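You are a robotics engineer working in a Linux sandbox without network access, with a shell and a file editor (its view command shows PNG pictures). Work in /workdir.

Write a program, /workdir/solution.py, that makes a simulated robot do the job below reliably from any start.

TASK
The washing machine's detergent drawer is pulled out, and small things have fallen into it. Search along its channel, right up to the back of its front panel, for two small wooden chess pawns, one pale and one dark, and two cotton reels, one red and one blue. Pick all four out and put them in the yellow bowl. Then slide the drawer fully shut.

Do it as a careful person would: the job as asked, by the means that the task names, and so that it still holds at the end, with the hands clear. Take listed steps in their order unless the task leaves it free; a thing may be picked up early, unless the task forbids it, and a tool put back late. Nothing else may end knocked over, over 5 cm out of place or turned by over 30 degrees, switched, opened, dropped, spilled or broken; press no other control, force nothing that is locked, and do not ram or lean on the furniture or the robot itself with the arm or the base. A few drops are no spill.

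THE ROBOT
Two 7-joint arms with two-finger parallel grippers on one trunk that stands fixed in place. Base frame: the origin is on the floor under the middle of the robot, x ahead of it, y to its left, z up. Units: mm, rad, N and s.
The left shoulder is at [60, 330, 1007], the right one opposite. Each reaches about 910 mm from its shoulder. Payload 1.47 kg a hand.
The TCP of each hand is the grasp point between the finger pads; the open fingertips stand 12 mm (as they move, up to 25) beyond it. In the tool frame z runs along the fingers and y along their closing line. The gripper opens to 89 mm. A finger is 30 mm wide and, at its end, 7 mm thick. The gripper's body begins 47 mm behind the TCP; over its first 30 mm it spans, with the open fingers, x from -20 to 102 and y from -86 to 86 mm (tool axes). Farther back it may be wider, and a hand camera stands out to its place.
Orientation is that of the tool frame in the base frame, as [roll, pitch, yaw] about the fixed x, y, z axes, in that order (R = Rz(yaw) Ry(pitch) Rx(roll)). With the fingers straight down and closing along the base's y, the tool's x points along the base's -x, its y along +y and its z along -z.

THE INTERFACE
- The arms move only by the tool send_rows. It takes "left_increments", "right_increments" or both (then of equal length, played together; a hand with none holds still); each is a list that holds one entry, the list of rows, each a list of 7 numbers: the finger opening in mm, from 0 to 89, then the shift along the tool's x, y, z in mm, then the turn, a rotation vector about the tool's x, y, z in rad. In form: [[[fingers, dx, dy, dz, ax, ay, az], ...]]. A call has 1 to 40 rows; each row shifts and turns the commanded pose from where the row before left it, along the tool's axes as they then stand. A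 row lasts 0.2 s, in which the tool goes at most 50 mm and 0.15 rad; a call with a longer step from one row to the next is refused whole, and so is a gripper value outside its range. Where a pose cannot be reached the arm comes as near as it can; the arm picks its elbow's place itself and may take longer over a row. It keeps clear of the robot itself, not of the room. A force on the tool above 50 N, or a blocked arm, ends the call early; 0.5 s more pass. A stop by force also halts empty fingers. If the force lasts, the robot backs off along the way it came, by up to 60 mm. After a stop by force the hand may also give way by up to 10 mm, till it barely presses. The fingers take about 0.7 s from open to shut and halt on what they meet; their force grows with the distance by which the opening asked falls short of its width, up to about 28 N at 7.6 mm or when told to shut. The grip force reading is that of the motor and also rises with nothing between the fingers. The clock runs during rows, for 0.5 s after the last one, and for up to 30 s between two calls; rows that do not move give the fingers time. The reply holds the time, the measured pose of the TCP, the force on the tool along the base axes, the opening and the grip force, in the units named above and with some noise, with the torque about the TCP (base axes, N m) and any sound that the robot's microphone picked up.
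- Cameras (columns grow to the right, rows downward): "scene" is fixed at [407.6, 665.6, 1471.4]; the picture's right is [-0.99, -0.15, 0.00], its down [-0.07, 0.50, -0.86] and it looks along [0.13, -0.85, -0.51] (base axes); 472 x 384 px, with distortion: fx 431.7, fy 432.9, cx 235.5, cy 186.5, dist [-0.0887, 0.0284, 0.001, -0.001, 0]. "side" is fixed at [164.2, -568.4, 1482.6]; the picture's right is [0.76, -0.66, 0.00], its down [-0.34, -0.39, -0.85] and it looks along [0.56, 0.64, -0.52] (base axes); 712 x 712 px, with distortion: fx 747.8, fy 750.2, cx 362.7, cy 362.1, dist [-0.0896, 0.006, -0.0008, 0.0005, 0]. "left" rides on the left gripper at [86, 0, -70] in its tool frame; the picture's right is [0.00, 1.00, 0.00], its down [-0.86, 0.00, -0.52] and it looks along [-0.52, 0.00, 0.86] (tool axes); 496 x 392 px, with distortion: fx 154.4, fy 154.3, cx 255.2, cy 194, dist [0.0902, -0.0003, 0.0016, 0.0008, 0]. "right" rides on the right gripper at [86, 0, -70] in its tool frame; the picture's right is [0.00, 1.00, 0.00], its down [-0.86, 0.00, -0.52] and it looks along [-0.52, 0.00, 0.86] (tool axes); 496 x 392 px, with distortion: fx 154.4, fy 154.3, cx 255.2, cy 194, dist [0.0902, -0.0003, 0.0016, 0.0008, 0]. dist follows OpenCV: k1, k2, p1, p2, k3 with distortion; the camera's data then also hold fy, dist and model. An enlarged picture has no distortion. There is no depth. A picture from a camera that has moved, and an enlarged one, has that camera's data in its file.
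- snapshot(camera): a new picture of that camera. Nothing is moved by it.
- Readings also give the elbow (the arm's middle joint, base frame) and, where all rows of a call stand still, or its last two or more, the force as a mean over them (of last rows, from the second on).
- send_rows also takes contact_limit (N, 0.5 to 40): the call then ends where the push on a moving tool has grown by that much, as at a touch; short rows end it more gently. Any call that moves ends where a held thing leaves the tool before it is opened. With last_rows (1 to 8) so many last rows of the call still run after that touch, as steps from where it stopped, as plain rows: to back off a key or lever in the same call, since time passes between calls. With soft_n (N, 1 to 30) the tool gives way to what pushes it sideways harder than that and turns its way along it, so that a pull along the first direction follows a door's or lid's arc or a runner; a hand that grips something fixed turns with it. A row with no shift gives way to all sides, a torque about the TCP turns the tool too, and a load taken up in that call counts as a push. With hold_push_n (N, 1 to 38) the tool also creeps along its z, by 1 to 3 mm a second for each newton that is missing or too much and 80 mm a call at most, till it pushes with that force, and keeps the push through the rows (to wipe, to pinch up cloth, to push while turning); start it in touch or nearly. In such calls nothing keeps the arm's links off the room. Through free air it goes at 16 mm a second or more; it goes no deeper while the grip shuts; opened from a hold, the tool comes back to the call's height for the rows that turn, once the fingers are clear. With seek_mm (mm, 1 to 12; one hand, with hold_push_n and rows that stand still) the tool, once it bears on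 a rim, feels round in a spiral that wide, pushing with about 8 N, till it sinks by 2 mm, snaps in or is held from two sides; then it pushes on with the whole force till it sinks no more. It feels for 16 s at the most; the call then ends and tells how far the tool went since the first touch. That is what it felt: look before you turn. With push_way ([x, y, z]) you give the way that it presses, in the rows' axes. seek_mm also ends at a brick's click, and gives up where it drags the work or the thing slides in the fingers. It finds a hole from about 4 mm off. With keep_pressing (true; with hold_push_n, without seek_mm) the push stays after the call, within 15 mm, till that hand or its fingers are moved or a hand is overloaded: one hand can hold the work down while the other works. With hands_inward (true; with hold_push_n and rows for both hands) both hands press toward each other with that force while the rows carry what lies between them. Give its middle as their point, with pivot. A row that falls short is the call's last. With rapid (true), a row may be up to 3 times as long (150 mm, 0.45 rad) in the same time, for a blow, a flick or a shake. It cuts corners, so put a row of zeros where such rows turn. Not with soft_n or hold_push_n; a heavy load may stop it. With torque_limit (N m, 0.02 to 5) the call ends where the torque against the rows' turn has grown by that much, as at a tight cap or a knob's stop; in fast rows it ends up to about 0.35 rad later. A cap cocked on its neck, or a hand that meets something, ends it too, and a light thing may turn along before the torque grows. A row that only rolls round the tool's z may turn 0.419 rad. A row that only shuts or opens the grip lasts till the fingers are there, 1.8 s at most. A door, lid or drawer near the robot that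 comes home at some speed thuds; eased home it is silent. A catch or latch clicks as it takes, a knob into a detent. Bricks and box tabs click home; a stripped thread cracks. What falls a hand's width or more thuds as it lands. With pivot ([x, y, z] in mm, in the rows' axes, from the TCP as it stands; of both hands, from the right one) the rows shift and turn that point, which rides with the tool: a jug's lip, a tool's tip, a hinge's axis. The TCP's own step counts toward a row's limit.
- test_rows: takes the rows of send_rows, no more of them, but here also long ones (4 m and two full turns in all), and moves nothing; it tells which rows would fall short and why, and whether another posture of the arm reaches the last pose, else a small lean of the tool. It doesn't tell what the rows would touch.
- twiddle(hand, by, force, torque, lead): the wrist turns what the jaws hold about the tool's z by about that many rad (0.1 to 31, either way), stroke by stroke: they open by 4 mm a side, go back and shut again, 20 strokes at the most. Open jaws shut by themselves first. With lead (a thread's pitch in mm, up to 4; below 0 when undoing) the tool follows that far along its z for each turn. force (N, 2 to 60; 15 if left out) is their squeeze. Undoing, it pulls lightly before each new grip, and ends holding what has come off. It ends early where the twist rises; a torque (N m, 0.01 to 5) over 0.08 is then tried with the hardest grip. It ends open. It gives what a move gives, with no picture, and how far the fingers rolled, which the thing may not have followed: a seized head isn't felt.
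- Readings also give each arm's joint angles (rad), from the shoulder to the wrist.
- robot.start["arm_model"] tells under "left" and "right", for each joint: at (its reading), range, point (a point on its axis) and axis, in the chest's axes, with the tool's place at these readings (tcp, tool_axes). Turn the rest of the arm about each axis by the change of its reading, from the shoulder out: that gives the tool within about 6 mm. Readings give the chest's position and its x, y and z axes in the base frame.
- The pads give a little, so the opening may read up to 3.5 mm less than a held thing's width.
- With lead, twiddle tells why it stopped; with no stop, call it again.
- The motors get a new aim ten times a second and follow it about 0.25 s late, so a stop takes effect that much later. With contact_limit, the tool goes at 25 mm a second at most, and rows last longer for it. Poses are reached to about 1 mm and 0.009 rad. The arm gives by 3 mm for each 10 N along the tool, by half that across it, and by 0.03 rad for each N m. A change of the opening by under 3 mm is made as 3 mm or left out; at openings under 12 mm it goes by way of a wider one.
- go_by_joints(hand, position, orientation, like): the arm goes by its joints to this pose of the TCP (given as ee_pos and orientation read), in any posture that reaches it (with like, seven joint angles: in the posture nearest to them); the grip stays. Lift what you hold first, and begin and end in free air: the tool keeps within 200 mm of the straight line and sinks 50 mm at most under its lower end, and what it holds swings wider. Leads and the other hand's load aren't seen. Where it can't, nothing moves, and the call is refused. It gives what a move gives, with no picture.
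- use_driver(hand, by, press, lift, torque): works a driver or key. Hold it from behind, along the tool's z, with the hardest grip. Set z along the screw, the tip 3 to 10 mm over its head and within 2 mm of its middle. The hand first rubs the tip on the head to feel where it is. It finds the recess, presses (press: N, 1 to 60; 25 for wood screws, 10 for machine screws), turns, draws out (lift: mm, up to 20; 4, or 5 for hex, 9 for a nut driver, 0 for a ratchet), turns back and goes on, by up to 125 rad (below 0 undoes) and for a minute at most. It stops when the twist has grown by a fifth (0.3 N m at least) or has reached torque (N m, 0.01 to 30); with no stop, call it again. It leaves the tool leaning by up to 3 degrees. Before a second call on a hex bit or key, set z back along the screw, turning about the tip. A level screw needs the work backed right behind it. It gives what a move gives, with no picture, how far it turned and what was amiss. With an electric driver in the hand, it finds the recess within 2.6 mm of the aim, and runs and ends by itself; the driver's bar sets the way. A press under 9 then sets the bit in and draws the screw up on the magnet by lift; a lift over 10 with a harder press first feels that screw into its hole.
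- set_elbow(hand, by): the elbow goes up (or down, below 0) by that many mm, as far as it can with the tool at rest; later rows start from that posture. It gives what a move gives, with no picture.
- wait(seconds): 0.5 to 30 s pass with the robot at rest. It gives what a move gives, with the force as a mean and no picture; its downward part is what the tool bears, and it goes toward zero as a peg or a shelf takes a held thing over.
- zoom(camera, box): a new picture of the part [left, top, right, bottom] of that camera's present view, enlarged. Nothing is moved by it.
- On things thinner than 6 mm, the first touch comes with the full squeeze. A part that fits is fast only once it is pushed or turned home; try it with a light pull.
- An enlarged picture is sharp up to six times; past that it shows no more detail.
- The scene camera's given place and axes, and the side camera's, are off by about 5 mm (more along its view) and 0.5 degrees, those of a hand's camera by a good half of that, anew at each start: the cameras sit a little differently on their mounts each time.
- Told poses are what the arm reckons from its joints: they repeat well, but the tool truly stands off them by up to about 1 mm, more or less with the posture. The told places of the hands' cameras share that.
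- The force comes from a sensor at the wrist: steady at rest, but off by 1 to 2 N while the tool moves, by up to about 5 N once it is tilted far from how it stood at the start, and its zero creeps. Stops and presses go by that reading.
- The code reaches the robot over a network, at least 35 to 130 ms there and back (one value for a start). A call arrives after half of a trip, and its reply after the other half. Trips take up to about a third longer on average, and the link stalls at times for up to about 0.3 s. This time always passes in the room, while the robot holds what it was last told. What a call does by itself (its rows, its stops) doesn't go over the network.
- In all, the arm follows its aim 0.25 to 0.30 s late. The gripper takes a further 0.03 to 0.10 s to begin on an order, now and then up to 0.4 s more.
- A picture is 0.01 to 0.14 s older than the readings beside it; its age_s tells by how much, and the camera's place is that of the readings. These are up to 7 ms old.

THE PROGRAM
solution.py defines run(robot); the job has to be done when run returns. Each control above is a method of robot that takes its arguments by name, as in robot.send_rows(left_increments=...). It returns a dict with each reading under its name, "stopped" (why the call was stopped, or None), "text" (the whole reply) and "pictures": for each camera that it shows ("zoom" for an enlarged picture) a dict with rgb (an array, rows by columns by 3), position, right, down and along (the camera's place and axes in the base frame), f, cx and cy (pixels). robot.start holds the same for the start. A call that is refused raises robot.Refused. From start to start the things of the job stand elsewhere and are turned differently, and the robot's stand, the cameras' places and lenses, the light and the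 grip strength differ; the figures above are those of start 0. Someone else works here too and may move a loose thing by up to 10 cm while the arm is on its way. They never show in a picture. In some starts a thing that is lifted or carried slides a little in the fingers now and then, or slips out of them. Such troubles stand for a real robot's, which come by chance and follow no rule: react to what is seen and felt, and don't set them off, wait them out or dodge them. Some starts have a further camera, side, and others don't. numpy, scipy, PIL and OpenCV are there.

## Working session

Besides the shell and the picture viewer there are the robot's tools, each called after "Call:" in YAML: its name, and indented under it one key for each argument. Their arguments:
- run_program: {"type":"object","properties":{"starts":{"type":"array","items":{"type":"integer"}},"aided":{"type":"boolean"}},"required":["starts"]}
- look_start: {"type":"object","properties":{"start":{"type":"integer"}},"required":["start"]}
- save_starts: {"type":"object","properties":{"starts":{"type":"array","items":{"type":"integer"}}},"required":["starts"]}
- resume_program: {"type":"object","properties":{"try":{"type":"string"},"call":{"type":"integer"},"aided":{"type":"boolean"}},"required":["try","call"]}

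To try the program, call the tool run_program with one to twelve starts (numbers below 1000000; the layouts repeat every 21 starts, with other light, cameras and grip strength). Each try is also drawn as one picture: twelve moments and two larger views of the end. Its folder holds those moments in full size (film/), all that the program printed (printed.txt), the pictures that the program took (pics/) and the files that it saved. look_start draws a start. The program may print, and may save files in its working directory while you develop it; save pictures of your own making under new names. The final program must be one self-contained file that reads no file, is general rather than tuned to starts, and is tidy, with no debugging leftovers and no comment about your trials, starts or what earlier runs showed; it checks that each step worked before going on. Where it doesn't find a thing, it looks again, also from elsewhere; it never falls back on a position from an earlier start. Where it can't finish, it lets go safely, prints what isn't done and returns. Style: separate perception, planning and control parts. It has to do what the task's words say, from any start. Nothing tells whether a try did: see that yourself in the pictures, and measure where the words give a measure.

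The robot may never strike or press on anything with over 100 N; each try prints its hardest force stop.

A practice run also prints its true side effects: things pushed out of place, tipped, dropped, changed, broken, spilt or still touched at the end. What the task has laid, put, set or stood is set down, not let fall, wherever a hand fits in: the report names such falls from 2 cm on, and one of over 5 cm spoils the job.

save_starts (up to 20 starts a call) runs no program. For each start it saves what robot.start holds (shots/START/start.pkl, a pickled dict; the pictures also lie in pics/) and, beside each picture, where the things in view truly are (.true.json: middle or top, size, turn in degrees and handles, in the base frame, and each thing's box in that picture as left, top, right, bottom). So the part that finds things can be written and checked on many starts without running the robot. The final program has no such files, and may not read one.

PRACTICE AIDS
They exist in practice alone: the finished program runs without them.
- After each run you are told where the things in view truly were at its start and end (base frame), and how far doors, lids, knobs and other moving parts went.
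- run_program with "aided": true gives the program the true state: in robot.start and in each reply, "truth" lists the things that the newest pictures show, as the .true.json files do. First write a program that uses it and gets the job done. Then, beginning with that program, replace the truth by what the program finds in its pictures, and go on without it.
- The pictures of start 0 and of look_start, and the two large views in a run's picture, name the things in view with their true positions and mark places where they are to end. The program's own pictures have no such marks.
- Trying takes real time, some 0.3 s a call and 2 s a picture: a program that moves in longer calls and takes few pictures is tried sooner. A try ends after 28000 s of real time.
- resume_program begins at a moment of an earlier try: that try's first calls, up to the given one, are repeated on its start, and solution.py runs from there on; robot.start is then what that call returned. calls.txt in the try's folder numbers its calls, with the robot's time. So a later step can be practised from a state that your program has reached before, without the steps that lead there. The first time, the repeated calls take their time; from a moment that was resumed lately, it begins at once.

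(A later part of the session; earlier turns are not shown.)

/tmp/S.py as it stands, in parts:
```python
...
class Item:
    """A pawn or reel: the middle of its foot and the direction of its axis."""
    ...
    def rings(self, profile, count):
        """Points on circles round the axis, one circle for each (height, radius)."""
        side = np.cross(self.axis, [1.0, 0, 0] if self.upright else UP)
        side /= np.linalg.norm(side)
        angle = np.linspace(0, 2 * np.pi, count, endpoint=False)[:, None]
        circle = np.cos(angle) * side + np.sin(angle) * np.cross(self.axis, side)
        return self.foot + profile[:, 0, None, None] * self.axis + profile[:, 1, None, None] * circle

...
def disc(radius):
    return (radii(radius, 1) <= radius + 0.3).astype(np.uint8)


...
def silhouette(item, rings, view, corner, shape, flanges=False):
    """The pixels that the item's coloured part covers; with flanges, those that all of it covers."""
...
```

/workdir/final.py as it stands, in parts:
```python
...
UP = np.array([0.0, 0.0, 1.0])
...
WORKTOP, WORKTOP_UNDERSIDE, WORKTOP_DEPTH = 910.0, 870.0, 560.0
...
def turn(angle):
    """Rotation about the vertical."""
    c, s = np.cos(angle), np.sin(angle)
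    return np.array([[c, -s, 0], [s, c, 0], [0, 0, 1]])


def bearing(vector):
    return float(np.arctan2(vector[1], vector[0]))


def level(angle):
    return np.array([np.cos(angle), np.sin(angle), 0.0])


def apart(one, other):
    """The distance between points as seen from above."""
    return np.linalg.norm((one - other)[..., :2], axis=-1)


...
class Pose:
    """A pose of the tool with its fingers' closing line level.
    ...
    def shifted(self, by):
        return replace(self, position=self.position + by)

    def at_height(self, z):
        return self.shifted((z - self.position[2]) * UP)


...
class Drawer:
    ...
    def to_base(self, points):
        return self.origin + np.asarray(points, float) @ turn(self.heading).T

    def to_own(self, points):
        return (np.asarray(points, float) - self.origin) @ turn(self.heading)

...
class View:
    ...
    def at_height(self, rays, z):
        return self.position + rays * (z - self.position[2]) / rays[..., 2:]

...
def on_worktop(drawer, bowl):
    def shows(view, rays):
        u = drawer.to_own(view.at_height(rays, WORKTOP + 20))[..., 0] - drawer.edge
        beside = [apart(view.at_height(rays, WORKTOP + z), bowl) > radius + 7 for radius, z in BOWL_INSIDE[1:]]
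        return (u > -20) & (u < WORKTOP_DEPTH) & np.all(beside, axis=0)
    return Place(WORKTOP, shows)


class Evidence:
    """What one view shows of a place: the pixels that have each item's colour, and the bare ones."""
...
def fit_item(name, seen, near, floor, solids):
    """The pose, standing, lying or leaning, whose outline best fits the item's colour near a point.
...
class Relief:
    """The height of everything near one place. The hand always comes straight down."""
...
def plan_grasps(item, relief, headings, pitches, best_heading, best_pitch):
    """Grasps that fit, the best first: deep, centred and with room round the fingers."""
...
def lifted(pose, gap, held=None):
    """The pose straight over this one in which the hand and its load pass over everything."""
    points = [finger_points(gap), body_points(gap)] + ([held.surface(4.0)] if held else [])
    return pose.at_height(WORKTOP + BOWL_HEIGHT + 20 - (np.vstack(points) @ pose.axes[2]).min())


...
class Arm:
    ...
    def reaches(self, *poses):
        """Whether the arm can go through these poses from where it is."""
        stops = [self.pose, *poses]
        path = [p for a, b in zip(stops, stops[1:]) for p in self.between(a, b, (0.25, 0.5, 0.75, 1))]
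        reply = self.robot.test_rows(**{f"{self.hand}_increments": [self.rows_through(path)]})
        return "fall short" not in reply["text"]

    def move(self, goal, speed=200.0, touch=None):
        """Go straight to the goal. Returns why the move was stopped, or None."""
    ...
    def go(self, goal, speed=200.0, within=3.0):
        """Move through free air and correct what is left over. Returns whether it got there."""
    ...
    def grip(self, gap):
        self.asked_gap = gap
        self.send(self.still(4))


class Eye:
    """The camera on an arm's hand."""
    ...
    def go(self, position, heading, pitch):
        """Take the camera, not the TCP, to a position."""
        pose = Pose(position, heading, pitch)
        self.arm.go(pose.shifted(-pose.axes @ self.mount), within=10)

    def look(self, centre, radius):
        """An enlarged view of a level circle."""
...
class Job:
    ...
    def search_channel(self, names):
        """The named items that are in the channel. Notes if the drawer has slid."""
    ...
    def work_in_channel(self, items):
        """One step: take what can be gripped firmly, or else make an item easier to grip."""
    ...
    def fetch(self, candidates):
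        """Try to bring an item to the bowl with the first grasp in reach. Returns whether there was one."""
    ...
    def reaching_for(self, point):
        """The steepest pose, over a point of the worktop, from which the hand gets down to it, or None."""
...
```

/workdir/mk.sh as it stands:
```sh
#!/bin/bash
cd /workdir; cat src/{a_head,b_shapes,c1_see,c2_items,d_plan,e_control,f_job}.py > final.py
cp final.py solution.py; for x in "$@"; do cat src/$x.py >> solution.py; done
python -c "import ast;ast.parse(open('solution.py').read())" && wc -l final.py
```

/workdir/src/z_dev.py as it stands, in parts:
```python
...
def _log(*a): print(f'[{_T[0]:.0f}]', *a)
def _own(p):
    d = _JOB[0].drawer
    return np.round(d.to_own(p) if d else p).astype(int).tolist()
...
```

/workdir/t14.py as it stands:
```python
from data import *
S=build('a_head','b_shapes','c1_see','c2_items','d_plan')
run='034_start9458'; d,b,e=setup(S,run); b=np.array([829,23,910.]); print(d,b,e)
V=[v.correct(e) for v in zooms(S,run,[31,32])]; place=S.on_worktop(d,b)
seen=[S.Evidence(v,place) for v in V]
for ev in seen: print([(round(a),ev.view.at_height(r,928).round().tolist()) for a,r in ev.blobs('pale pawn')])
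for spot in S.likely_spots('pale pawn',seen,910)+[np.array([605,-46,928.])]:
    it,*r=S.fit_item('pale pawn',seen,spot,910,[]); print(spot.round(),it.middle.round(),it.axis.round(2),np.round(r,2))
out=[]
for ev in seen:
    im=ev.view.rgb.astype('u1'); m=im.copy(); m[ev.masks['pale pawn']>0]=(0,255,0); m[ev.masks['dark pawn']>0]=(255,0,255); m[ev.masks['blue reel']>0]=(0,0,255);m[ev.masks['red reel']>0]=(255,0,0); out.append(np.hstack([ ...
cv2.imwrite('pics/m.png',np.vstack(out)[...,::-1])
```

View /workdir/pics/m.png

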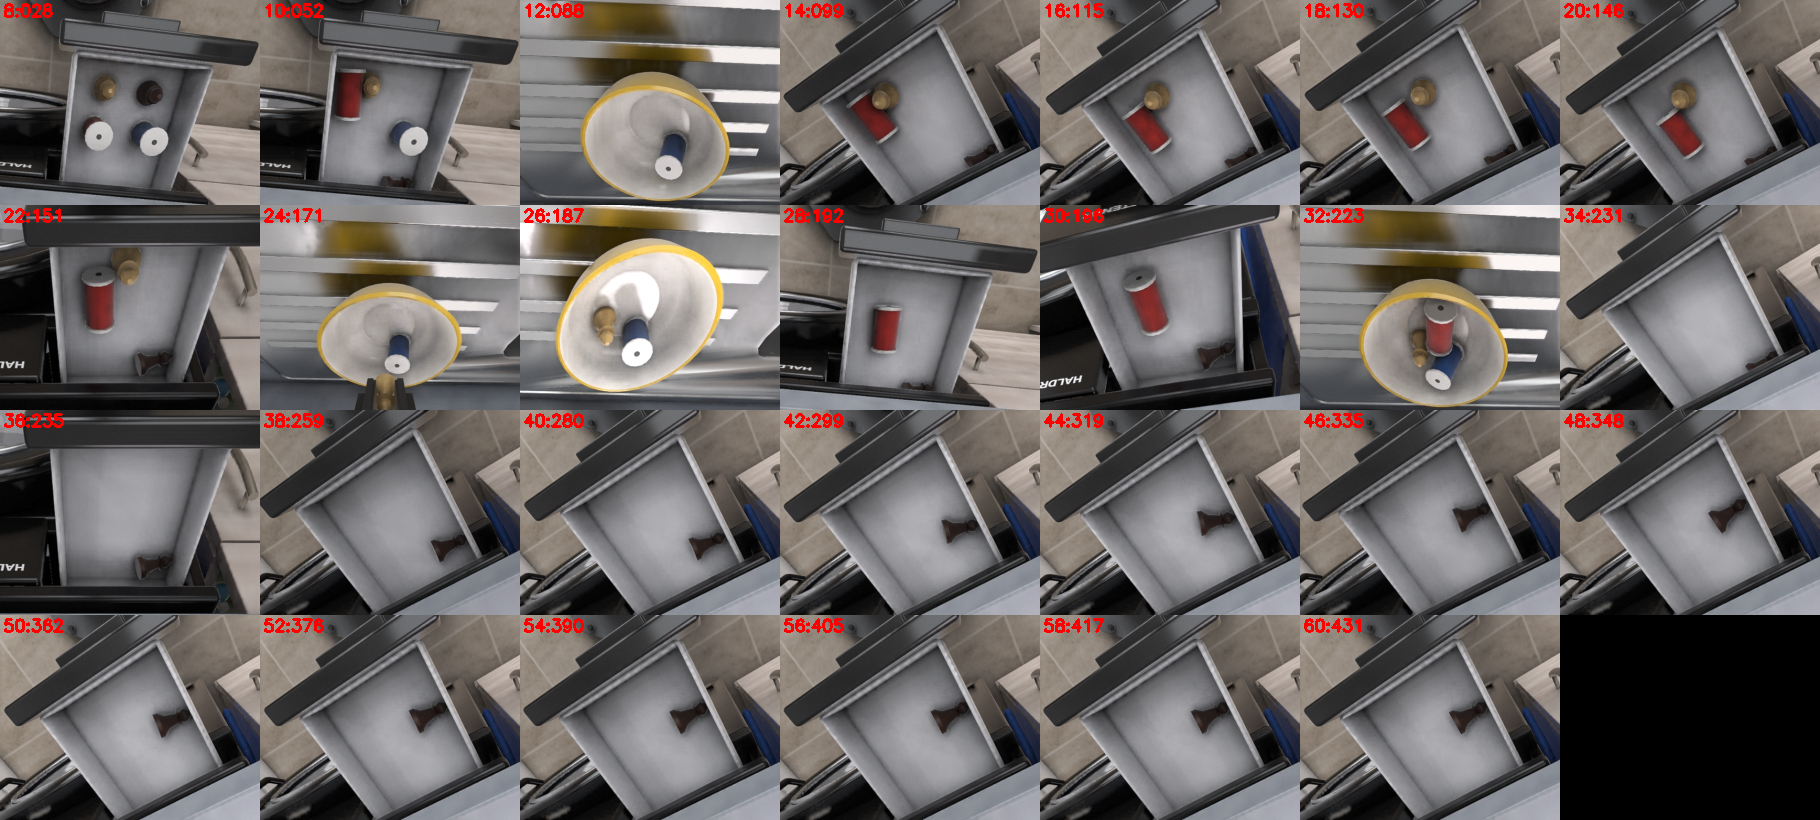

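```bash
cd /workdir && cat >> t14.py <<'E'
out=[]
for ev in seen:
    rgb=cv2.GaussianBlur(ev.view.rgb,(0,0),1.0); it=S.Item('pale pawn',np.array([605,-46,910.]),S.UP)
    m=cv2.erode(S.silhouette(it,it.rings(it.profile,14),ev.view,np.zeros(2),rgb.shape[:2]),S.disc(1))>0
    o=(ev.masks['pale pawn']>0)&(cv2.dilate(m.astype('u1'),S.disc(5))==0)
    R,G,B=np.moveaxis(rgb,2,0); h=(R-G)/np.maximum(R-B,1)
    print('pawn',np.percentile(h[m],[2,10,50,90]).round(2),np.median(rgb[m],0),'refl',np.percentile(h[o],[10,50,90,98]).round(2),np.median(rgb[o],0))
    hv=cv2.applyColorMap((np.clip(h/0.7,0,1)*255).astype('u1'),cv2.COLORMAP_JET)[...,::-1]; hv=np.where(((R-B)/R>0.15)[...,None],hv,rgb*0.4).astype('u1')
    y,x=np.argwhere(m).mean(0).astype(int); sl=np.s_[y-30:y+130,x-60:x+180]
    out.append(cv2.resize(np.hstack([ev.view.rgb.astype('u1')[sl],hv[sl]]),None,fx=2.5,fy=2.5,interpolation=cv2.INTER_NEAREST))
cv2.imwrite('pics/m.png',np.vstack(out)[...,::-1])
E
python t14.py | tail -2
```

```text
pawn [0.34 0.35 0.37 0.4 ] [165.1337  140.92853 101.69366] refl [0.29 0.34 0.39 0.42] [128.21973  114.746704  89.50978 ]
pawn [0.34 0.35 0.37 0.4 ] [180.92474  154.95009  110.398636] refl [0.3  0.35 0.39 0.42] [148.83588 134.85754 108.90242]
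```

View /workdir/pics/m.png

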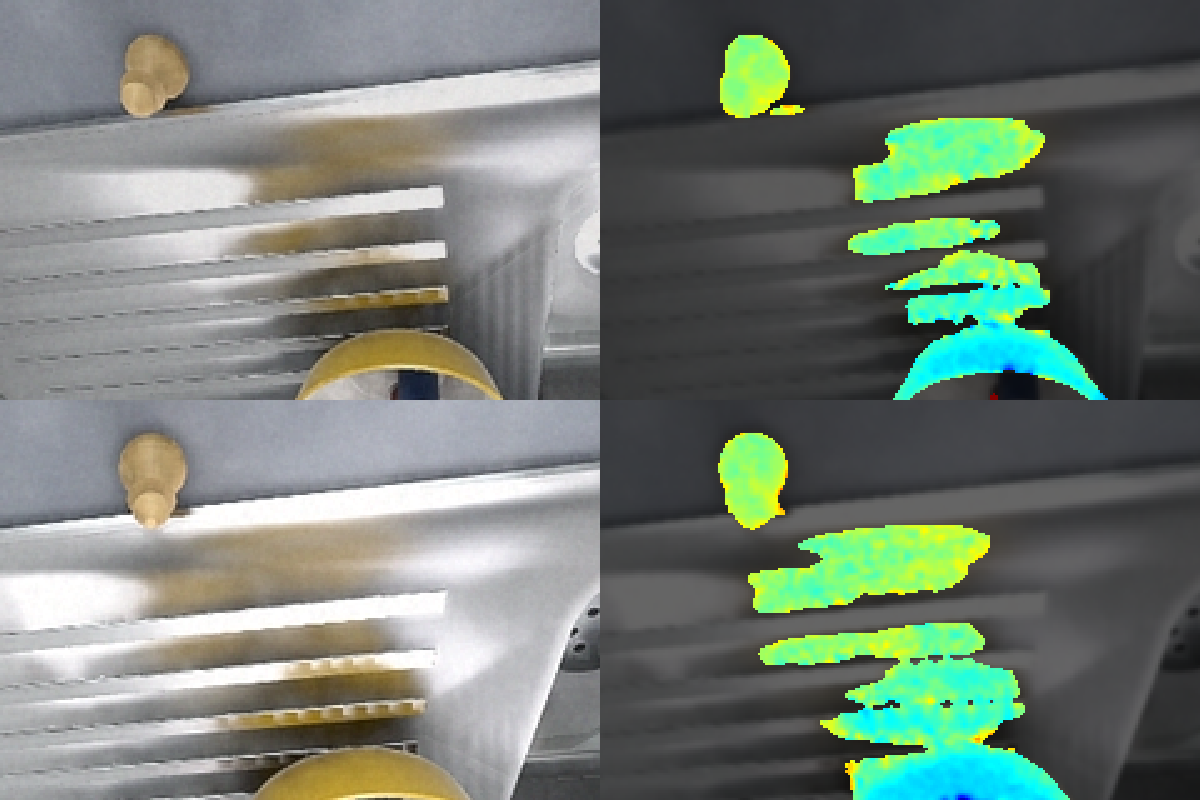

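```bash
cd /workdir && cp final.py final_v034.py && cat > src/z_collect.py <<'E'

# ---- data collection (development only) ----
_TR = [None]
def _look2(s, centre, radius):
    z = s.robot.zoom
    class R:
        def zoom(self, **k):
            r = z(**k); _TR[0] = r.get('truth'); return r
    keep, s.robot = s.robot, R()
    try: v = _look1(s, centre, radius)
    finally: s.robot = keep
    v.truth = _TR[0]; v.n = _N[0] - 1
    return v
_look1 = Eye.look; Eye.look = _look2
def _round(j, centre, radius, lefts):
    outward, views = bearing(centre - j.arm.shoulder), []
    for left in lefts:
        for back, pitch in ((40, 0.0), (40, 0.3), (50, 0.6), (70, 0.8), (130, 0.8), (230, 0.8)):
            pose = Pose(centre + turn(outward) @ (-back, left, 0), outward + 0.35 * j.arm.side - left / 350, pitch).at_height(WORKTOP + 220)
            if j.arm.reaches(pose):
                j.arm.go(pose, within=10); break
        views.append(j.eye.look(centre + 30 * UP, radius))
    return views
def _collect(j):
    rng = np.random.default_rng(int(abs(j.bowl[0] * 1000))); sets = []
    def shots(name):
        j.arm.asked_gap = 0.0; wide = []
        for k, c in enumerate(np.linspace(j.drawer.to_base((j.drawer.edge + 100, 0, WORKTOP)), j.bowl, 3)):
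            wide += _round(j, c, 230, (120, 0, -120)[::1 - 2 * (k % 2)])
        true = [t for v in wide for t in v.truth if name and name[-4:] in t['name'] and t['centre'][2] > 900 and apart(np.array(t['centre']), j.bowl) > 45]
        near = _round(j, np.array([*true[0]['centre'][:2], WORKTOP]), 80, (-110, 0, 110)) if true else []
        sets.append(dict(name=name, true=true[0] if true else None, wide=[v.n for v in wide], near=[v.n for v in near], bowl=j.bowl))
        _pk.dump(sets, open('sets.pkl', 'wb')); _log('SET', name, true and (_own(true[0]['centre']), true[0].get('tilt')))
        if true:
            place = on_worktop(j.drawer, j.bowl)
            return fit_item(name, [Evidence(v, place) for v in near], np.array(true[0]['centre']), WORKTOP, [])[0]
    shots(None)
    hover = Job.hover_over_bowl; count = Counter()
    def fhover(j, gap):
        name = j.held.name; count[name] += 1
        if count[name] > {'pale pawn': 3, 'dark pawn': 2}.get(name, 1): return hover(j, gap)
        a = j.arm; first = j.drawer.to_base((j.drawer.edge + 30, 0, WORKTOP))
        inland = j.drawer.edge + 30 - j.drawer.to_own(a.position)[0]
        if inland > 0: a.move(a.pose.shifted(inland * level(j.drawer.heading)), speed=100)
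        d = apart(first, j.bowl); p = first + (j.bowl - first) * rng.uniform(min(60, d - 100), d - 95) / d
        a.move(lifted(j.reaching_for(p), gap, j.held), speed=100)
        a.grip(a.gap + 12); a.grip(0.0); j.held = None
        item = shots(name)
        if item:
            way = j.reaching_for(item.middle)
            grasps = plan_grasps(item, Relief(item.middle, j.drawer, j.bowl, [item]), np.sort(way.heading + a.side * np.arange(-0.6, 2.6, 0.15)), way.pitch + np.arange(0, 0.5, 0.12), way.heading, way.pitch + 0.1)
            if not j.fetch([(item, g) for g in grasps[:60]]): _log('NO GRASP', len(grasps), round(apart(item.middle, j.bowl))); j.contents[name] = item
        else: _log('GONE', name); j.contents[name] = Item(name, np.zeros(3), UP)
        return False
    Job.hover_over_bowl = fhover
    for _ in range(14):
        items = j.search_channel(j.missing) if j.missing else {}
        if not items: break
        j.work_in_channel(items)
Job.empty_drawer = _collect
Job.shut_drawer = lambda j: None
E
./mk.sh z_dev z_collect
```

```text
1377 final.py
```

Call:
run_program:
  starts: [9458]
  aided: true

```text
start 9458: the program ran to its end; ended at 840 s after 799 calls; force stops 0; side effects: none; picture: runs/035_start9458/film.png
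truly, at the start (base frame, mm): chess pawn middle [410.0, -41.0, 780.0], turned 26.0 degrees; cereal bowl middle [829.0, 23.0, 940.0], turned -167.0 degrees; chess pawn middle [420.0, 52.0, 780.0], turned 163.0 degrees; cotton reel middle [468.0, -28.0, 784.0], turned -94.0 degrees; cotton reel middle [472.0, 32.0, 784.0], turned -94.0 degrees; detergent drawer middle [426.0, 7.0, 780.0], slid to 130.0 (shut 0.0, open 130.0)
truly, at the end (base frame, mm): chess pawn middle [834.0, 0.0, 939.0], turned -45.0 degrees; cereal bowl middle [828.0, 23.0, 940.0], turned -165.0 degrees; chess pawn middle [815.0, 12.0, 927.0], turned 124.0 degrees; cotton reel middle [811.0, 44.0, 947.0], turned -113.0 degrees; cotton reel middle [850.0, 30.0, 941.0], turned -150.0 degrees; detergent drawer middle [426.0, 7.0, 780.0], slid to 129.7 (shut 0.0, open 130.0); reed sticks box middle [1074.0, -93.0, 1216.0], turned -94.0 degrees; spiky plant middle [1099.0, 9.0, 1211.0], turned -94.0 degrees; plant feed bottle middle [1134.0, -93.0, 1266.0], turned -94.0 degrees; kitchen tap lever middle [1013.0, 310.0, 1015.0], turned to -0.0 degrees (shut 0.0, open 28.0)
truly, parts that move: detergent drawer slides from 0 (shut) to 130 (open) mm: 130 at the start, 83.7 to 130 on the way, 129.7 at the end; washing machine delay button slides from 0 (shut) to 2 (open) mm: -0 at the start, -0 to -0 on the way, -0 at the end; washing machine speed button slides from 0 (shut) to 2 (open) mm: -0 at the start, -0 to -0 on the way, -0 at the end; washing machine start button slides from 0 (shut) to 2 (open) mm: -0 at the start, -0 to -0 on the way, -0 at the end; kitchen tap lever turns from 0 (shut) to 28 (open) degrees: -0 at the start, -0 to -0 on the way, -0 at the end; tap spout turns from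 0 (shut) to 85 (open) degrees: 0 at the start, 0 to 0 on the way, 0 at the end; washer door turns from 0 (shut) to 125 (open) degrees: 0 at the start, 0 to 0 on the way, 0 at the end; washing machine programme dial turns from 0 (shut) to 315 (open) degrees: 0 at the start, 0 to 0 on the way, 0 at the end
.............................................................................................................................................................................................................................................................................................................................................................................................................................................................................................................................................................................................................................................................................................................................................................................................................................................................................................................................................................................................................................................................................................................................................................................................................................................................................................................................................................................................................................................................................................................................................................................................................................................................................................................................................................................................................................................................................................................................................................................................................................................................................................................................................................................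......................................................................................................................................................................................................................................................................................................................................................................................................................
```

```bash
cd /workdir && grep -v '^\.\.\.' runs/035_start9458/printed.txt | grep -v -E 'channel|bowl|unwind' | cut -c1-150
```

```text
[1] survey 1 [397.0, 9.0, 0.0]
[6] survey 2 [827.0, 23.0, 910.0]
[37] left drawer [425.8   6.9] -3.6 112.2 cal [-0.8  0.6 -2.1  0.6  0.  -1.1]
[61] SET None []
[91] pick blue reel h38 p15 c3.0 w30.0 b10.5 29.6
[130] SET blue reel ([280, 5, 934], 0)
[142] pick blue reel h-5 p18 c4.0 w30.0 b15.0 29.2
[155]   set [446, 59, 945] low -0.3 p0.72 h-0.48 29.2 [-0.3  0.1  0.9]
[188] PICK FAILED red reel h-38 p15 c3.0 w30.0 b10.5 36.6
[223] drag pale pawn
[244] pick pale pawn h0 p10 c4.0 w18.0 b9.4 17.8
[282] SET pale pawn ([218, -50, 920], 101)
[300] pick pale pawn h81 p6 c4.0 w26.0 b9.5 25.9
[338] SET pale pawn ([302, 21, 920], 101)
[351] pick pale pawn h2 p11 c4.0 w26.0 b9.1 25.9
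[386] SET pale pawn ([145, 35, 930], 0)
[401] pick pale pawn h-8 p7 c4.0 w18.0 b11.4 17.0
[414]   set [437, 12, 945] low 4.5 p0.70 h-0.49 17.0 [-0.1  0.8  0.3]
[460] drag dark pawn
[489] pick dark pawn h0 p10 c3.0 w18.0 b9.4 17.0
[527] SET dark pawn ([207, -66, 920], 101)
[546] pick dark pawn h73 p6 c4.0 w26.0 b9.5 25.9
[549]   STOP stopped in row 13 (left hand): the held thing left the tool; the commanded pose is now the measured one 0.0
[583] SET dark pawn ([182, -53, 920], 101)
[597] pick dark pawn h31 p0 c4.0 w26.0 b11.0 25.9
[608]   set [414, 16, 947] low 11.4 p0.90 h-0.02 25.9 [0.6 0.8 0.6]
[659] JOG
[705] JOG
[744] JOG
[772] pick red reel h0 p20 c3.0 w30.0 b7.5 29.6
[808] SET red reel ([325, -5, 925], 90)
[822] pick red reel h-9 p23 c4.0 w28.0 b8.4 26.6
[832]   blocked at [409, 62, 951] 15
[832]   set [409, 62, 952] low 15.3 p0.61 h-0.48 26.6 [0.6 0.8 0.7]
```

Call:
run_program:
  starts: [1050,2101,3152,6305,7356,8407,10509,11560,36,37]
  aided: true

```text
start 1050: the program ran to its end; ended at 534 s after 580 calls; force stops 0; side effects: none; picture: runs/036_start1050/film.png
truly, at the start (base frame, mm): chess pawn middle [443.0, -27.0, 780.0], turned -121.0 degrees; cereal bowl middle [791.0, 4.0, 940.0], turned -159.0 degrees; chess pawn middle [454.0, 22.0, 780.0], turned -178.0 degrees; cotton reel middle [498.0, -34.0, 784.0], turned -96.0 degrees; cotton reel middle [505.0, 26.0, 784.0], turned -96.0 degrees; detergent drawer middle [458.0, 3.0, 780.0], slid to 130.0 (shut 0.0, open 130.0)
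truly, at the end (base frame, mm): chess pawn middle [726.0, -3.0, 920.0], turned -79.0 degrees; cereal bowl middle [790.0, 4.0, 940.0], turned -162.0 degrees; chess pawn middle [797.0, -11.0, 927.0], turned -94.0 degrees; cotton reel middle [764.0, 21.0, 948.0], turned -27.0 degrees; cotton reel middle [801.0, 13.0, 932.0], turned -94.0 degrees; detergent drawer middle [458.0, 3.0, 780.0], slid to 130.0 (shut 0.0, open 130.0); washing machine delay button middle [517.0, -195.0, 752.0], slid to -0.0 (shut 0.0, open 2.0); washing machine speed button middle [510.0, -260.0, 752.0], slid to -0.0 (shut 0.0, open 2.0); washing machine start button middle [503.0, -324.0, 752.0], slid to -0.0 (shut 0.0, open 2.0)
truly, parts that move: detergent drawer slides from 0 (shut) to 130 (open) mm: 130 at the start, 130 to 130 on the way, 130 at the end; washing machine delay button slides from 0 (shut) to 2 (open) mm: -0 at the start, -0 to -0 on the way, -0 at the end; washing machine speed button slides from 0 (shut) to 2 (open) mm: -0 at the start, -0 to -0 on the way, -0 at the end; washing machine start button slides from 0 (shut) to 2 (open) mm: -0 at the start, -0 to -0 on the way, -0 at the end; kitchen tap lever turns from 0 (shut) to 28 (open) degrees: -0 at the start, -0 to -0 on the way, -0 at the end; tap spout turns from 0 (shut) to 85 (open) degrees: 0 at the start, 0 to 0 on the way, 0 at the end; washer door turns from 0 (shut) to 125 (open) degrees: 0 at the start, 0 to 0 on the way, 0 at the end; washing machine programme dial turns from 0 (shut) to 315 (open) degrees: 0 at the start, 0 to 0 on the way, 0 at the end
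................................................................................................................................................................................................................................................................................................................................................................................................................................................................................................................................................................................................................................................................................................................................................................................................................................................................................................................................................................................................................................................................................................................................................................................................................................................................................................................................................................................................................................................................................................................................................................................................................................................................................................................................................................................................................................................................................................................................................................................................................................................................................................................................................................................................................................................................................................................................................................................................................................................................................................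...................................................................................................

start 2101: the program ran to its end; ended at 486 s after 515 calls; force stops 0; side effects: chess pawn was dropped, not set down; chess pawn was dropped, not set down; cotton reel was dropped, not set down; chess pawn was let fall 6 cm into its place; chess pawn was let fall 9 cm into its place; cotton reel was let fall 8 cm into its place; picture: runs/036_start2101/film.png
truly, at the start (base frame, mm): chess pawn middle [336.0, 112.0, 780.0], turned -91.0 degrees; cereal bowl middle [855.0, 100.0, 940.0], turned 142.0 degrees; chess pawn middle [335.0, 185.0, 780.0], turned 112.0 degrees; cotton reel middle [378.0, 106.0, 784.0], turned -91.0 degrees; cotton reel middle [379.0, 166.0, 784.0], turned -91.0 degrees; detergent drawer middle [335.0, 139.0, 780.0], slid to 130.0 (shut 0.0, open 130.0)
truly, at the end (base frame, mm): chess pawn middle [802.0, 134.0, 920.0], turned 58.0 degrees; cereal bowl middle [856.0, 100.0, 940.0], turned 142.0 degrees; chess pawn middle [708.0, 182.0, 920.0], turned -157.0 degrees; cotton reel middle [878.0, 113.0, 938.0], turned -60.0 degrees; cotton reel middle [783.0, 182.0, 925.0], turned -39.0 degrees; detergent drawer middle [335.0, 139.0, 780.0], slid to 129.9 (shut 0.0, open 130.0); washing machine delay button middle [412.0, -52.0, 752.0], slid to -0.0 (shut 0.0, open 2.0); washing machine speed button middle [411.0, -117.0, 752.0], slid to -0.0 (shut 0.0, open 2.0); laundry capsule middle [464.0, -478.0, 944.0], turned -91.0 degrees; laundry capsule middle [463.0, -528.0, 944.0], turned -91.0 degrees; laundry capsule middle [464.0, -478.0, 924.0], turned -91.0 degrees; fabric softener bottle middle [602.0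, -460.0, 1045.0], turned -101.0 degrees; laundry capsule tub middle [487.0, -503.0, 952.0], turned -91.0 degrees; laundry capsule middle [510.0, -479.0, 924.0], turned -91.0 degrees; laundry capsule middle [509.0, -529.0, 924.0], turned -91.0 degrees
truly, parts that move: detergent drawer slides from 0 (shut) to 130 (open) mm: 130 at the start, 129.9 to 130 on the way, 129.9 at the end; washing machine delay button slides from 0 (shut) to 2 (open) mm: -0 at the start, -0 to -0 on the way, -0 at the end; washing machine speed button slides from 0 (shut) to 2 (open) mm: -0 at the start, -0 to -0 on the way, -0 at the end; washing machine start button slides from 0 (shut) to 2 (open) mm: -0 at the start, -0 to -0 on the way, -0 at the end; kitchen tap lever turns from 0 (shut) to 28 (open) degrees: -0 at the start, -0 to -0 on the way, -0 at the end; tap spout turns from 0 (shut) to 85 (open) degrees: 0 at the start, 0 to 0 on the way, 0 at the end; washer door turns from 0 (shut) to 125 (open) degrees: 0 at the start, 0 to 0 on the way, 0 at the end; washing machine programme dial turns from 0 (shut) to 315 (open) degrees: 0 at the start, 0 to 0 on the way, 0 at the end
..........................................................................................................................................................................................................................................................................................................................................................................................................................................................................................................................................................................................................................................................................................................................................................................................................................................................................................................................................................................................................................................................................................................................................................................................................................................................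.........................................................................................................................................................................................................................................................................................................................................................................................................................................................................................................................................................................................................................................................................................................................................................................................................................................................................................................................................................................................................................................................................................................................................................................................................................................................................................................................................

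start 3152: the program ran to its end; ended at 556 s after 616 calls; force stops 0; side effects: chess pawn was dropped, not set down; chess pawn was let fall 8 cm into its place; picture: runs/036_start3152/film.png
truly, at the start (base frame, mm): chess pawn middle [383.0, 27.0, 780.0], turned -89.0 degrees; cereal bowl middle [760.0, 58.0, 940.0], turned -12.0 degrees; chess pawn middle [382.0, 77.0, 780.0], turned -89.0 degrees; cotton reel middle [426.0, 23.0, 784.0], turned -89.0 degrees; cotton reel middle [425.0, 83.0, 784.0], turned -89.0 degrees; detergent drawer middle [381.0, 55.0, 780.0], slid to 130.0 (shut 0.0, open 130.0)
truly, at the end (base frame, mm): chess pawn middle [657.0, 19.0, 930.0], turned -102.0 degrees; cereal bowl middle [798.0, -29.0, 940.0], turned -10.0 degrees; chess pawn middle [701.0, 31.0, 930.0], turned -22.0 degrees; cotton reel middle [821.0, -26.0, 937.0], turned -108.0 degrees; cotton reel middle [781.0, -24.0, 941.0], turned -147.0 degrees; detergent drawer middle [381.0, 55.0, 780.0], slid to 130.0 (shut 0.0, open 130.0); washing machine delay button middle [465.0, -134.0, 752.0], slid to -0.0 (shut 0.0, open 2.0); washing machine speed button middle [466.0, -199.0, 752.0], slid to -0.0 (shut 0.0, open 2.0)
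truly, parts that move: detergent drawer slides from 0 (shut) to 130 (open) mm: 130 at the start, 130 to 130 on the way, 130 at the end; washing machine delay button slides from 0 (shut) to 2 (open) mm: -0 at the start, -0 to -0 on the way, -0 at the end; washing machine speed button slides from 0 (shut) to 2 (open) mm: -0 at the start, -0 to -0 on the way, -0 at the end; washing machine start button slides from 0 (shut) to 2 (open) mm: -0 at the start, -0 to -0 on the way, -0 at the end; kitchen tap lever turns from 0 (shut) to 28 (open) degrees: -0 at the start, -0 to -0 on the way, -0 at the end; tap spout turns from 0 (shut) to 85 (open) degrees: 0 at the start, 0 to 0 on the way, 0 at the end; washer door turns from 0 (shut) to 125 (open) degrees: 0 at the start, 0 to 0 on the way, 0 at the end; washing machine programme dial turns from 0 (shut) to 315 (open) degrees: 0 at the start, 0 to 0 on the way, 0 at the end
..........................................................................................................................................................................................................................................................................................................................................................................................................................................................................................................................................................................................................................................................................................................................................................................................................................................................................................................................................................................................................................................................................................................................................................................................................................................................................................................................................................................................................................................................................................................................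.........................................................................................................................................................................................................................................................................................................................................................................................................................................................................................................................................................................................................................................................................................................................................................................................................................................................................................................................................................................................................................................................................

start 6305: the program ran to its end; ended at 360 s after 297 calls; force stops 0; side effects: chess pawn was dropped, not set down; chess pawn was dropped, not set down; cotton reel was dropped, not set down; cotton reel was dropped, not set down; chess pawn was let fall 6 cm into its place; chess pawn was let fall 8 cm into its place; picture: runs/036_start6305/film.png
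truly, at the start (base frame, mm): chess pawn middle [352.0, 78.0, 780.0], turned -88.0 degrees; cereal bowl middle [628.0, 161.0, 940.0], turned -92.0 degrees; chess pawn middle [351.0, 128.0, 780.0], turned -88.0 degrees; cotton reel middle [395.0, 75.0, 784.0], turned -88.0 degrees; cotton reel middle [394.0, 135.0, 784.0], turned -88.0 degrees; detergent drawer middle [350.0, 106.0, 780.0], slid to 130.0 (shut 0.0, open 130.0)
truly, at the end (base frame, mm): chess pawn middle [589.0, 175.0, 928.0], turned -44.0 degrees; cereal bowl middle [570.0, 158.0, 940.0], turned -92.0 degrees; chess pawn middle [590.0, 150.0, 927.0], turned -145.0 degrees; cotton reel middle [541.0, 170.0, 938.0], turned 87.0 degrees; cotton reel middle [554.0, 145.0, 936.0], turned 69.0 degrees; detergent drawer middle [350.0, 106.0, 780.0], slid to 130.0 (shut 0.0, open 130.0); laundry capsule middle [505.0, -506.0, 944.0], turned -88.0 degrees; tap spout middle [829.0, 572.0, 1017.0], turned to 0.0 degrees (shut 0.0, open 85.0); kitchen tap lever middle [907.0, 461.0, 1015.0], turned to -0.0 degrees (shut 0.0, open 28.0); laundry capsule middle [505.0, -506.0, 924.0], turned -88.0 degrees; laundry capsule middle [507.0, -556.0, 944.0], turned -88.0 degrees; laundry capsule tub middle [529.0, -530.0, 952.0], turned -88.0 degrees; fabric softener bottle middle [643.0, -482.0, 1045.0], turned -98.0 degrees
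truly, parts that move: detergent drawer slides from 0 (shut) to 130 (open) mm: 130 at the start, 130 to 130 on the way, 130 at the end; washing machine delay button slides from 0 (shut) to 2 (open) mm: -0 at the start, -0 to -0 on the way, -0 at the end; washing machine speed button slides from 0 (shut) to 2 (open) mm: -0 at the start, -0 to -0 on the way, -0 at the end; washing machine start button slides from 0 (shut) to 2 (open) mm: -0 at the start, -0 to -0 on the way, -0 at the end; kitchen tap lever turns from 0 (shut) to 28 (open) degrees: -0 at the start, -0 to -0 on the way, -0 at the end; tap spout turns from 0 (shut) to 85 (open) degrees: 0 at the start, 0 to 0 on the way, 0 at the end; washer door turns from 0 (shut) to 125 (open) degrees: 0 at the start, 0 to 0 on the way, 0 at the end; washing machine programme dial turns from 0 (shut) to 315 (open) degrees: 0 at the start, 0 to 0 on the way, 0 at the end
..........................................................................................................................................................................................................................................................................................................................................................................................................................................................................................................................................................................................................................................................................................................................................................................................................................................................................................................................................................................................................................................................................................................................................................................................................................................................................................................................................................................................................................................................................................................................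.........................................................................................................................................................................................................................................................................................................................................................................................................................................................................................................................................................................................................................................................................................................................................................................................................................................................................................................................................................................................................................................................................

start 7356: the program ran to its end; ended at 646 s after 624 calls; force stops 0; side effects: none; picture: runs/036_start7356/film.png
truly, at the start (base frame, mm): chess pawn middle [326.0, -36.0, 780.0], turned -93.0 degrees; cereal bowl middle [791.0, -77.0, 940.0], turned 178.0 degrees; chess pawn middle [329.0, 14.0, 780.0], turned -93.0 degrees; cotton reel middle [369.0, -43.0, 784.0], turned -93.0 degrees; cotton reel middle [372.0, 17.0, 784.0], turned -93.0 degrees; detergent drawer middle [327.0, -9.0, 780.0], slid to 130.0 (shut 0.0, open 130.0)
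truly, at the end (base frame, mm): chess pawn middle [781.0, -98.0, 927.0], turned 79.0 degrees; cereal bowl middle [789.0, -73.0, 940.0], turned 177.0 degrees; chess pawn middle [811.0, -88.0, 929.0], turned -110.0 degrees; cotton reel middle [775.0, -61.0, 932.0], turned -27.0 degrees; cotton reel middle [814.0, -50.0, 943.0], turned -52.0 degrees; detergent drawer middle [327.0, -9.0, 780.0], slid to 130.0 (shut 0.0, open 130.0); reed sticks box middle [976.0, -102.0, 1216.0], turned -93.0 degrees; spiky plant middle [999.0, 0.0, 1211.0], turned -93.0 degrees; plant feed bottle middle [1036.0, -102.0, 1266.0], turned -93.0 degrees
truly, parts that move: detergent drawer slides from 0 (shut) to 130 (open) mm: 130 at the start, 130 to 130 on the way, 130 at the end; washing machine delay button slides from 0 (shut) to 2 (open) mm: -0 at the start, -0 to -0 on the way, -0 at the end; washing machine speed button slides from 0 (shut) to 2 (open) mm: -0 at the start, -0 to -0 on the way, -0 at the end; washing machine programme dial turns from 0 (shut) to 315 (open) degrees: 0 at the start, 0 to 0 on the way, 0 at the end; washing machine start button slides from 0 (shut) to 2 (open) mm: -0 at the start, -0 to -0 on the way, -0 at the end; kitchen tap lever turns from 0 (shut) to 28 (open) degrees: -0 at the start, -0 to -0 on the way, -0 at the end; tap spout turns from 0 (shut) to 85 (open) degrees: 0 at the start, 0 to 0 on the way, 0 at the end; washer door turns from 0 (shut) to 125 (open) degrees: 0 at the start, 0 to 0 on the way, 0 at the end
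................................................................................................................................................................................................................................................................................................................................................................................................................................................................................................................................................................................................................................................................................................................................................................................................................................................................................................................................................................................................................................................................................................................................................................................................................................................................................................................................................................................................................................................................................................................................................................................................................................................................................................................................................................................................................................................................................................................................................................................................................................................................................................................................................................................................................................................................................................................................................................................................................................................................................................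...................................................................................................

start 8407: the program ran to its end; ended at 590 s after 546 calls; force stops 0; side effects: none; picture: runs/036_start8407/film.png
truly, at the start (base frame, mm): chess pawn middle [295.0, 151.0, 780.0], turned -85.0 degrees; cereal bowl middle [677.0, 18.0, 940.0], turned 125.0 degrees; chess pawn middle [291.0, 201.0, 780.0], turned -85.0 degrees; cotton reel middle [338.0, 150.0, 784.0], turned -85.0 degrees; cotton reel middle [333.0, 210.0, 784.0], turned -85.0 degrees; detergent drawer middle [291.0, 179.0, 780.0], slid to 130.0 (shut 0.0, open 130.0)
truly, at the end (base frame, mm): chess pawn middle [655.0, -4.0, 941.0], turned -41.0 degrees; cereal bowl middle [678.0, 17.0, 940.0], turned 125.0 degrees; chess pawn middle [690.0, 3.0, 927.0], turned -16.0 degrees; cotton reel middle [662.0, 24.0, 938.0], turned -113.0 degrees; cotton reel middle [697.0, 38.0, 936.0], turned -164.0 degrees; detergent drawer middle [291.0, 179.0, 780.0], slid to 130.0 (shut 0.0, open 130.0); reed sticks box middle [947.0, 180.0, 1216.0], turned -85.0 degrees; laundry capsule middle [485.0, -422.0, 944.0], turned -85.0 degrees; fabric softener bottle middle [621.0, -389.0, 1045.0], turned -95.0 degrees; cookery book middle [684.0, -394.0, 1035.0], turned -85.0 degrees; laundry capsule middle [489.0, -472.0, 944.0], turned -85.0 degrees; laundry capsule middle [485.0, -422.0, 924.0], turned -85.0 degrees; laundry capsule tub middle [510.0, -445.0, 952.0], turned -85.0 degrees; laundry capsule middle [531.0, -418.0, 924.0], turned -85.0 degrees; washing machine delay button middle [388.0, -4.0, 752.0], slid to -0.0 (shut 0.0, open 2.0); laundry capsule middle [535.0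, -467.0, 924.0], turned -85.0 degrees
truly, parts that move: detergent drawer slides from 0 (shut) to 130 (open) mm: 130 at the start, 130 to 130 on the way, 130 at the end; washing machine delay button slides from 0 (shut) to 2 (open) mm: -0 at the start, -0 to -0 on the way, -0 at the end; washing machine speed button slides from 0 (shut) to 2 (open) mm: -0 at the start, -0 to -0 on the way, -0 at the end; washing machine start button slides from 0 (shut) to 2 (open) mm: -0 at the start, -0 to -0 on the way, -0 at the end; kitchen tap lever turns from 0 (shut) to 28 (open) degrees: -0 at the start, -0 to -0 on the way, -0 at the end; washer door turns from 0 (shut) to 125 (open) degrees: 0 at the start, 0 to 0 on the way, 0 at the end; washing machine programme dial turns from 0 (shut) to 315 (open) degrees: 0 at the start, 0 to 0 on the way, 0 at the end
........................................................................................................................................................................................................................................................................................................................................................................................................................................................................................................................................................................................................................................................................................................................................................................................................................................................................................................................................................................................................................................................................................................................................................................................................................................................................................................................................................................................................................................................................................................................................................................................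...........................................................................................................................................................................................................................................................................................................................................................................................................................................................................................................................................................................................................................................................................................................................................................................................................................................................................................................................................................................................................

start 10509: the program ran to its end; ended at 607 s after 554 calls; force stops 0; side effects: none; picture: runs/036_start10509/film.png
truly, at the start (base frame, mm): chess pawn middle [311.0, 29.0, 780.0], turned -96.0 degrees; cereal bowl middle [681.0, 5.0, 940.0], turned -121.0 degrees; chess pawn middle [316.0, 78.0, 780.0], turned -96.0 degrees; cotton reel middle [353.0, 19.0, 784.0], turned -96.0 degrees; cotton reel middle [360.0, 79.0, 784.0], turned -96.0 degrees; detergent drawer middle [313.0, 56.0, 780.0], slid to 130.0 (shut 0.0, open 130.0)
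truly, at the end (base frame, mm): chess pawn middle [672.0, -10.0, 927.0], turned -78.0 degrees; cereal bowl middle [682.0, 6.0, 940.0], turned -122.0 degrees; chess pawn middle [706.0, 2.0, 927.0], turned 34.0 degrees; cotton reel middle [651.0, 8.0, 938.0], turned -31.0 degrees; cotton reel middle [688.0, 30.0, 944.0], turned -124.0 degrees; detergent drawer middle [313.0, 56.0, 780.0], slid to 130.0 (shut 0.0, open 130.0); reed sticks box middle [956.0, -74.0, 1216.0], turned -96.0 degrees; spiky plant middle [985.0, 27.0, 1211.0], turned -96.0 degrees; fabric softener bottle middle [522.0, -566.0, 1045.0], turned -106.0 degrees; laundry capsule middle [382.0, -571.0, 944.0], turned -96.0 degrees; plant feed bottle middle [1015.0, -77.0, 1266.0], turned -96.0 degrees; laundry capsule middle [382.0, -571.0, 924.0], turned -96.0 degrees; laundry capsule tub middle [402.0, -598.0, 952.0], turned -96.0 degrees; laundry capsule middle [377.0, -620.0, 944.0], turned -96.0 degrees; laundry capsule middle [428.0, -576.0, 924.0], turned -96.0 degrees; cookery book middle [583.0, -583.0, 1035.0], turned -96.0 degrees
truly, parts that move: detergent drawer slides from 0 (shut) to 130 (open) mm: 130 at the start, 130 to 130 on the way, 130 at the end; washing machine delay button slides from 0 (shut) to 2 (open) mm: -0 at the start, -0 to -0 on the way, -0 at the end; washing machine speed button slides from 0 (shut) to 2 (open) mm: -0 at the start, -0 to -0 on the way, -0 at the end; washing machine start button slides from 0 (shut) to 2 (open) mm: -0 at the start, -0 to -0 on the way, -0 at the end; kitchen tap lever turns from 0 (shut) to 28 (open) degrees: -0 at the start, -0 to -0 on the way, -0 at the end; tap spout turns from 0 (shut) to 85 (open) degrees: 0 at the start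, 0 to 0 on the way, 0 at the end; washer door turns from 0 (shut) to 125 (open) degrees: 0 at the start, 0 to 0 on the way, 0 at the end; washing machine programme dial turns from 0 (shut) to 315 (open) degrees: 0 at the start, 0 to 0 on the way, 0 at the end
...........................................................................................................................................................................................................................................................................................................................................................................................................................................................................................................................................................................................................................................................................................................................................................................................................................................................................................................................................................................................................................................................................................................................................................................................................................................................................................................................................................................................................................................................................................................................................................................................................................................................................................................................................................................................................................................................................................................................................................................................................................................................................................................................................................................................................................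........................................................................................................................................................................................................................................................................................................................................................................

start 11560: the program ran to its end; ended at 690 s after 619 calls; force stops 0; side effects: chess pawn was dropped, not set down; chess pawn was dropped, not set down; cotton reel was dropped, not set down; chess pawn was let fall 7 cm into its place; chess pawn was let fall 9 cm into its place; cotton reel was let fall 8 cm into its place; picture: runs/036_start11560/film.png
truly, at the start (base frame, mm): chess pawn middle [451.0, 9.0, 780.0], turned -48.0 degrees; cereal bowl middle [789.0, 73.0, 940.0], turned -166.0 degrees; chess pawn middle [401.0, 45.0, 780.0], turned 94.0 degrees; cotton reel middle [487.0, 34.0, 784.0], turned -48.0 degrees; cotton reel middle [447.0, 79.0, 784.0], turned -48.0 degrees; detergent drawer middle [432.0, 29.0, 780.0], slid to 130.0 (shut 0.0, open 130.0)
truly, at the end (base frame, mm): chess pawn middle [712.0, 55.0, 930.0], turned -36.0 degrees; cereal bowl middle [786.0, 75.0, 940.0], turned -166.0 degrees; chess pawn middle [646.0, 77.0, 920.0], turned -164.0 degrees; cotton reel middle [721.0, 140.0, 925.0], turned 106.0 degrees; cotton reel middle [768.0, 83.0, 932.0], turned -25.0 degrees; detergent drawer middle [432.0, 29.0, 780.0], slid to 130.0 (shut 0.0, open 130.0); washing machine delay button middle [618.0, -60.0, 752.0], slid to -0.0 (shut 0.0, open 2.0); washing machine speed button middle [661.0, -109.0, 752.0], slid to -0.0 (shut 0.0, open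 2.0); washing machine start button middle [704.0, -157.0, 752.0], slid to -0.0 (shut 0.0, open 2.0)
truly, parts that move: detergent drawer slides from 0 (shut) to 130 (open) mm: 130 at the start, 84.1 to 130 on the way, 130 at the end; washing machine delay button slides from 0 (shut) to 2 (open) mm: -0 at the start, -0 to -0 on the way, -0 at the end; washing machine speed button slides from 0 (shut) to 2 (open) mm: -0 at the start, -0 to -0 on the way, -0 at the end; washing machine start button slides from 0 (shut) to 2 (open) mm: -0 at the start, -0 to -0 on the way, -0 at the end; kitchen tap lever turns from 0 (shut) to 28 (open) degrees: -0 at the start, -0 to -0 on the way, -0 at the end; tap spout turns from 0 (shut) to 85 (open) degrees: 0 at the start, 0 to 0 on the way, 0 at the end; washer door turns from 0 (shut) to 125 (open) degrees: 0 at the start, 0 to 0 on the way, 0 at the end; washing machine programme dial turns from 0 (shut) to 315 (open) degrees: 0 at the start, 0 to 0 on the way, 0 at the end
....................................................................................................................................................................................................................................................................................................................................................................................................................................................................................................................................................................................................................................................................................................................................................................................................................................................................................................................................................................................................................................................................................................................................................................................................................................................................................................................................................................................................................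...............................................................................................................................................................................................................................................................................................................................................................................................................................................................................................................................................................................................................................................................................................................................................................................................................................................................................................................................................................................................................................................................................................................................................................................

start 36: the program ran to its end; ended at 639 s after 648 calls; force stops 0; side effects: chess pawn was dropped, not set down; chess pawn was let fall 8 cm into its place; picture: runs/036_start36/film.png
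truly, at the start (base frame, mm): chess pawn middle [328.0, 139.0, 780.0], turned 161.0 degrees; cereal bowl middle [874.0, 200.0, 940.0], turned -49.0 degrees; chess pawn middle [337.0, 191.0, 780.0], turned -90.0 degrees; cotton reel middle [380.0, 137.0, 784.0], turned -90.0 degrees; cotton reel middle [379.0, 197.0, 784.0], turned -90.0 degrees; detergent drawer middle [335.0, 169.0, 780.0], slid to 130.0 (shut 0.0, open 130.0); washing machine delay button middle [417.0, -21.0, 752.0], slid to -0.0 (shut 0.0, open 2.0); washing machine speed button middle [417.0, -86.0, 752.0], slid to -0.0 (shut 0.0, open 2.0); washing machine start button middle [417.0, -151.0, 752.0], slid to -0.0 (shut 0.0, open 2.0)
truly, at the end (base frame, mm): chess pawn middle [810.0, 229.0, 920.0], turned 121.0 degrees; cereal bowl middle [876.0, 200.0, 940.0], turned -48.0 degrees; chess pawn middle [898.0, 182.0, 929.0], turned -89.0 degrees; cotton reel middle [866.0, 200.0, 944.0], turned -53.0 degrees; cotton reel middle [886.0, 216.0, 932.0], turned -117.0 degrees; detergent drawer middle [335.0, 169.0, 780.0], slid to 130.0 (shut 0.0, open 130.0); reed sticks box middle [989.0, 114.0, 1216.0], turned -90.0 degrees; spiky plant middle [1006.0, 217.0, 1211.0], turned -90.0 degrees; plant feed bottle middle [1049.0, 117.0, 1266.0], turned -90.0 degrees; laundry capsule middle [477.0, -446.0, 944.0], turned -90.0 degrees; laundry capsule middle [478.0, -496.0, 944.0], turned -90.0 degrees; laundry capsule middle [477.0, -446.0, 924.0], turned -90.0 degrees; laundry capsule tub middle [500.0, -471.0, 952.0], turned -90.0 degrees; fabric softener bottle middle [615.0, -425.0, 1045.0], turned -100.0 degrees; laundry capsule middle [523.0, -446.0, 924.0], turned -90.0 degrees; laundry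 capsule middle [524.0, -496.0, 924.0], turned -90.0 degrees
truly, parts that move: detergent drawer slides from 0 (shut) to 130 (open) mm: 130 at the start, 130 to 130 on the way, 130 at the end; washing machine delay button slides from 0 (shut) to 2 (open) mm: -0 at the start, -0 to -0 on the way, -0 at the end; washing machine speed button slides from 0 (shut) to 2 (open) mm: -0 at the start, -0 to -0 on the way, -0 at the end; washing machine start button slides from 0 (shut) to 2 (open) mm: -0 at the start, -0 to -0 on the way, -0 at the end; kitchen tap lever turns from 0 (shut) to 28 (open) degrees: -0 at the start, -0 to -0 on the way, -0 at the end; tap spout turns from 0 (shut) to 85 (open) degrees: 0 at the start, 0 to 0 on the way, 0 at the end; washer door turns from 0 (shut) to 125 (open) degrees: 0 at the start, 0 to 0 on the way, 0 at the end; washing machine programme dial turns from 0 (shut) to 315 (open) degrees: 0 at the start, 0 to 0 on the way, 0 at the end
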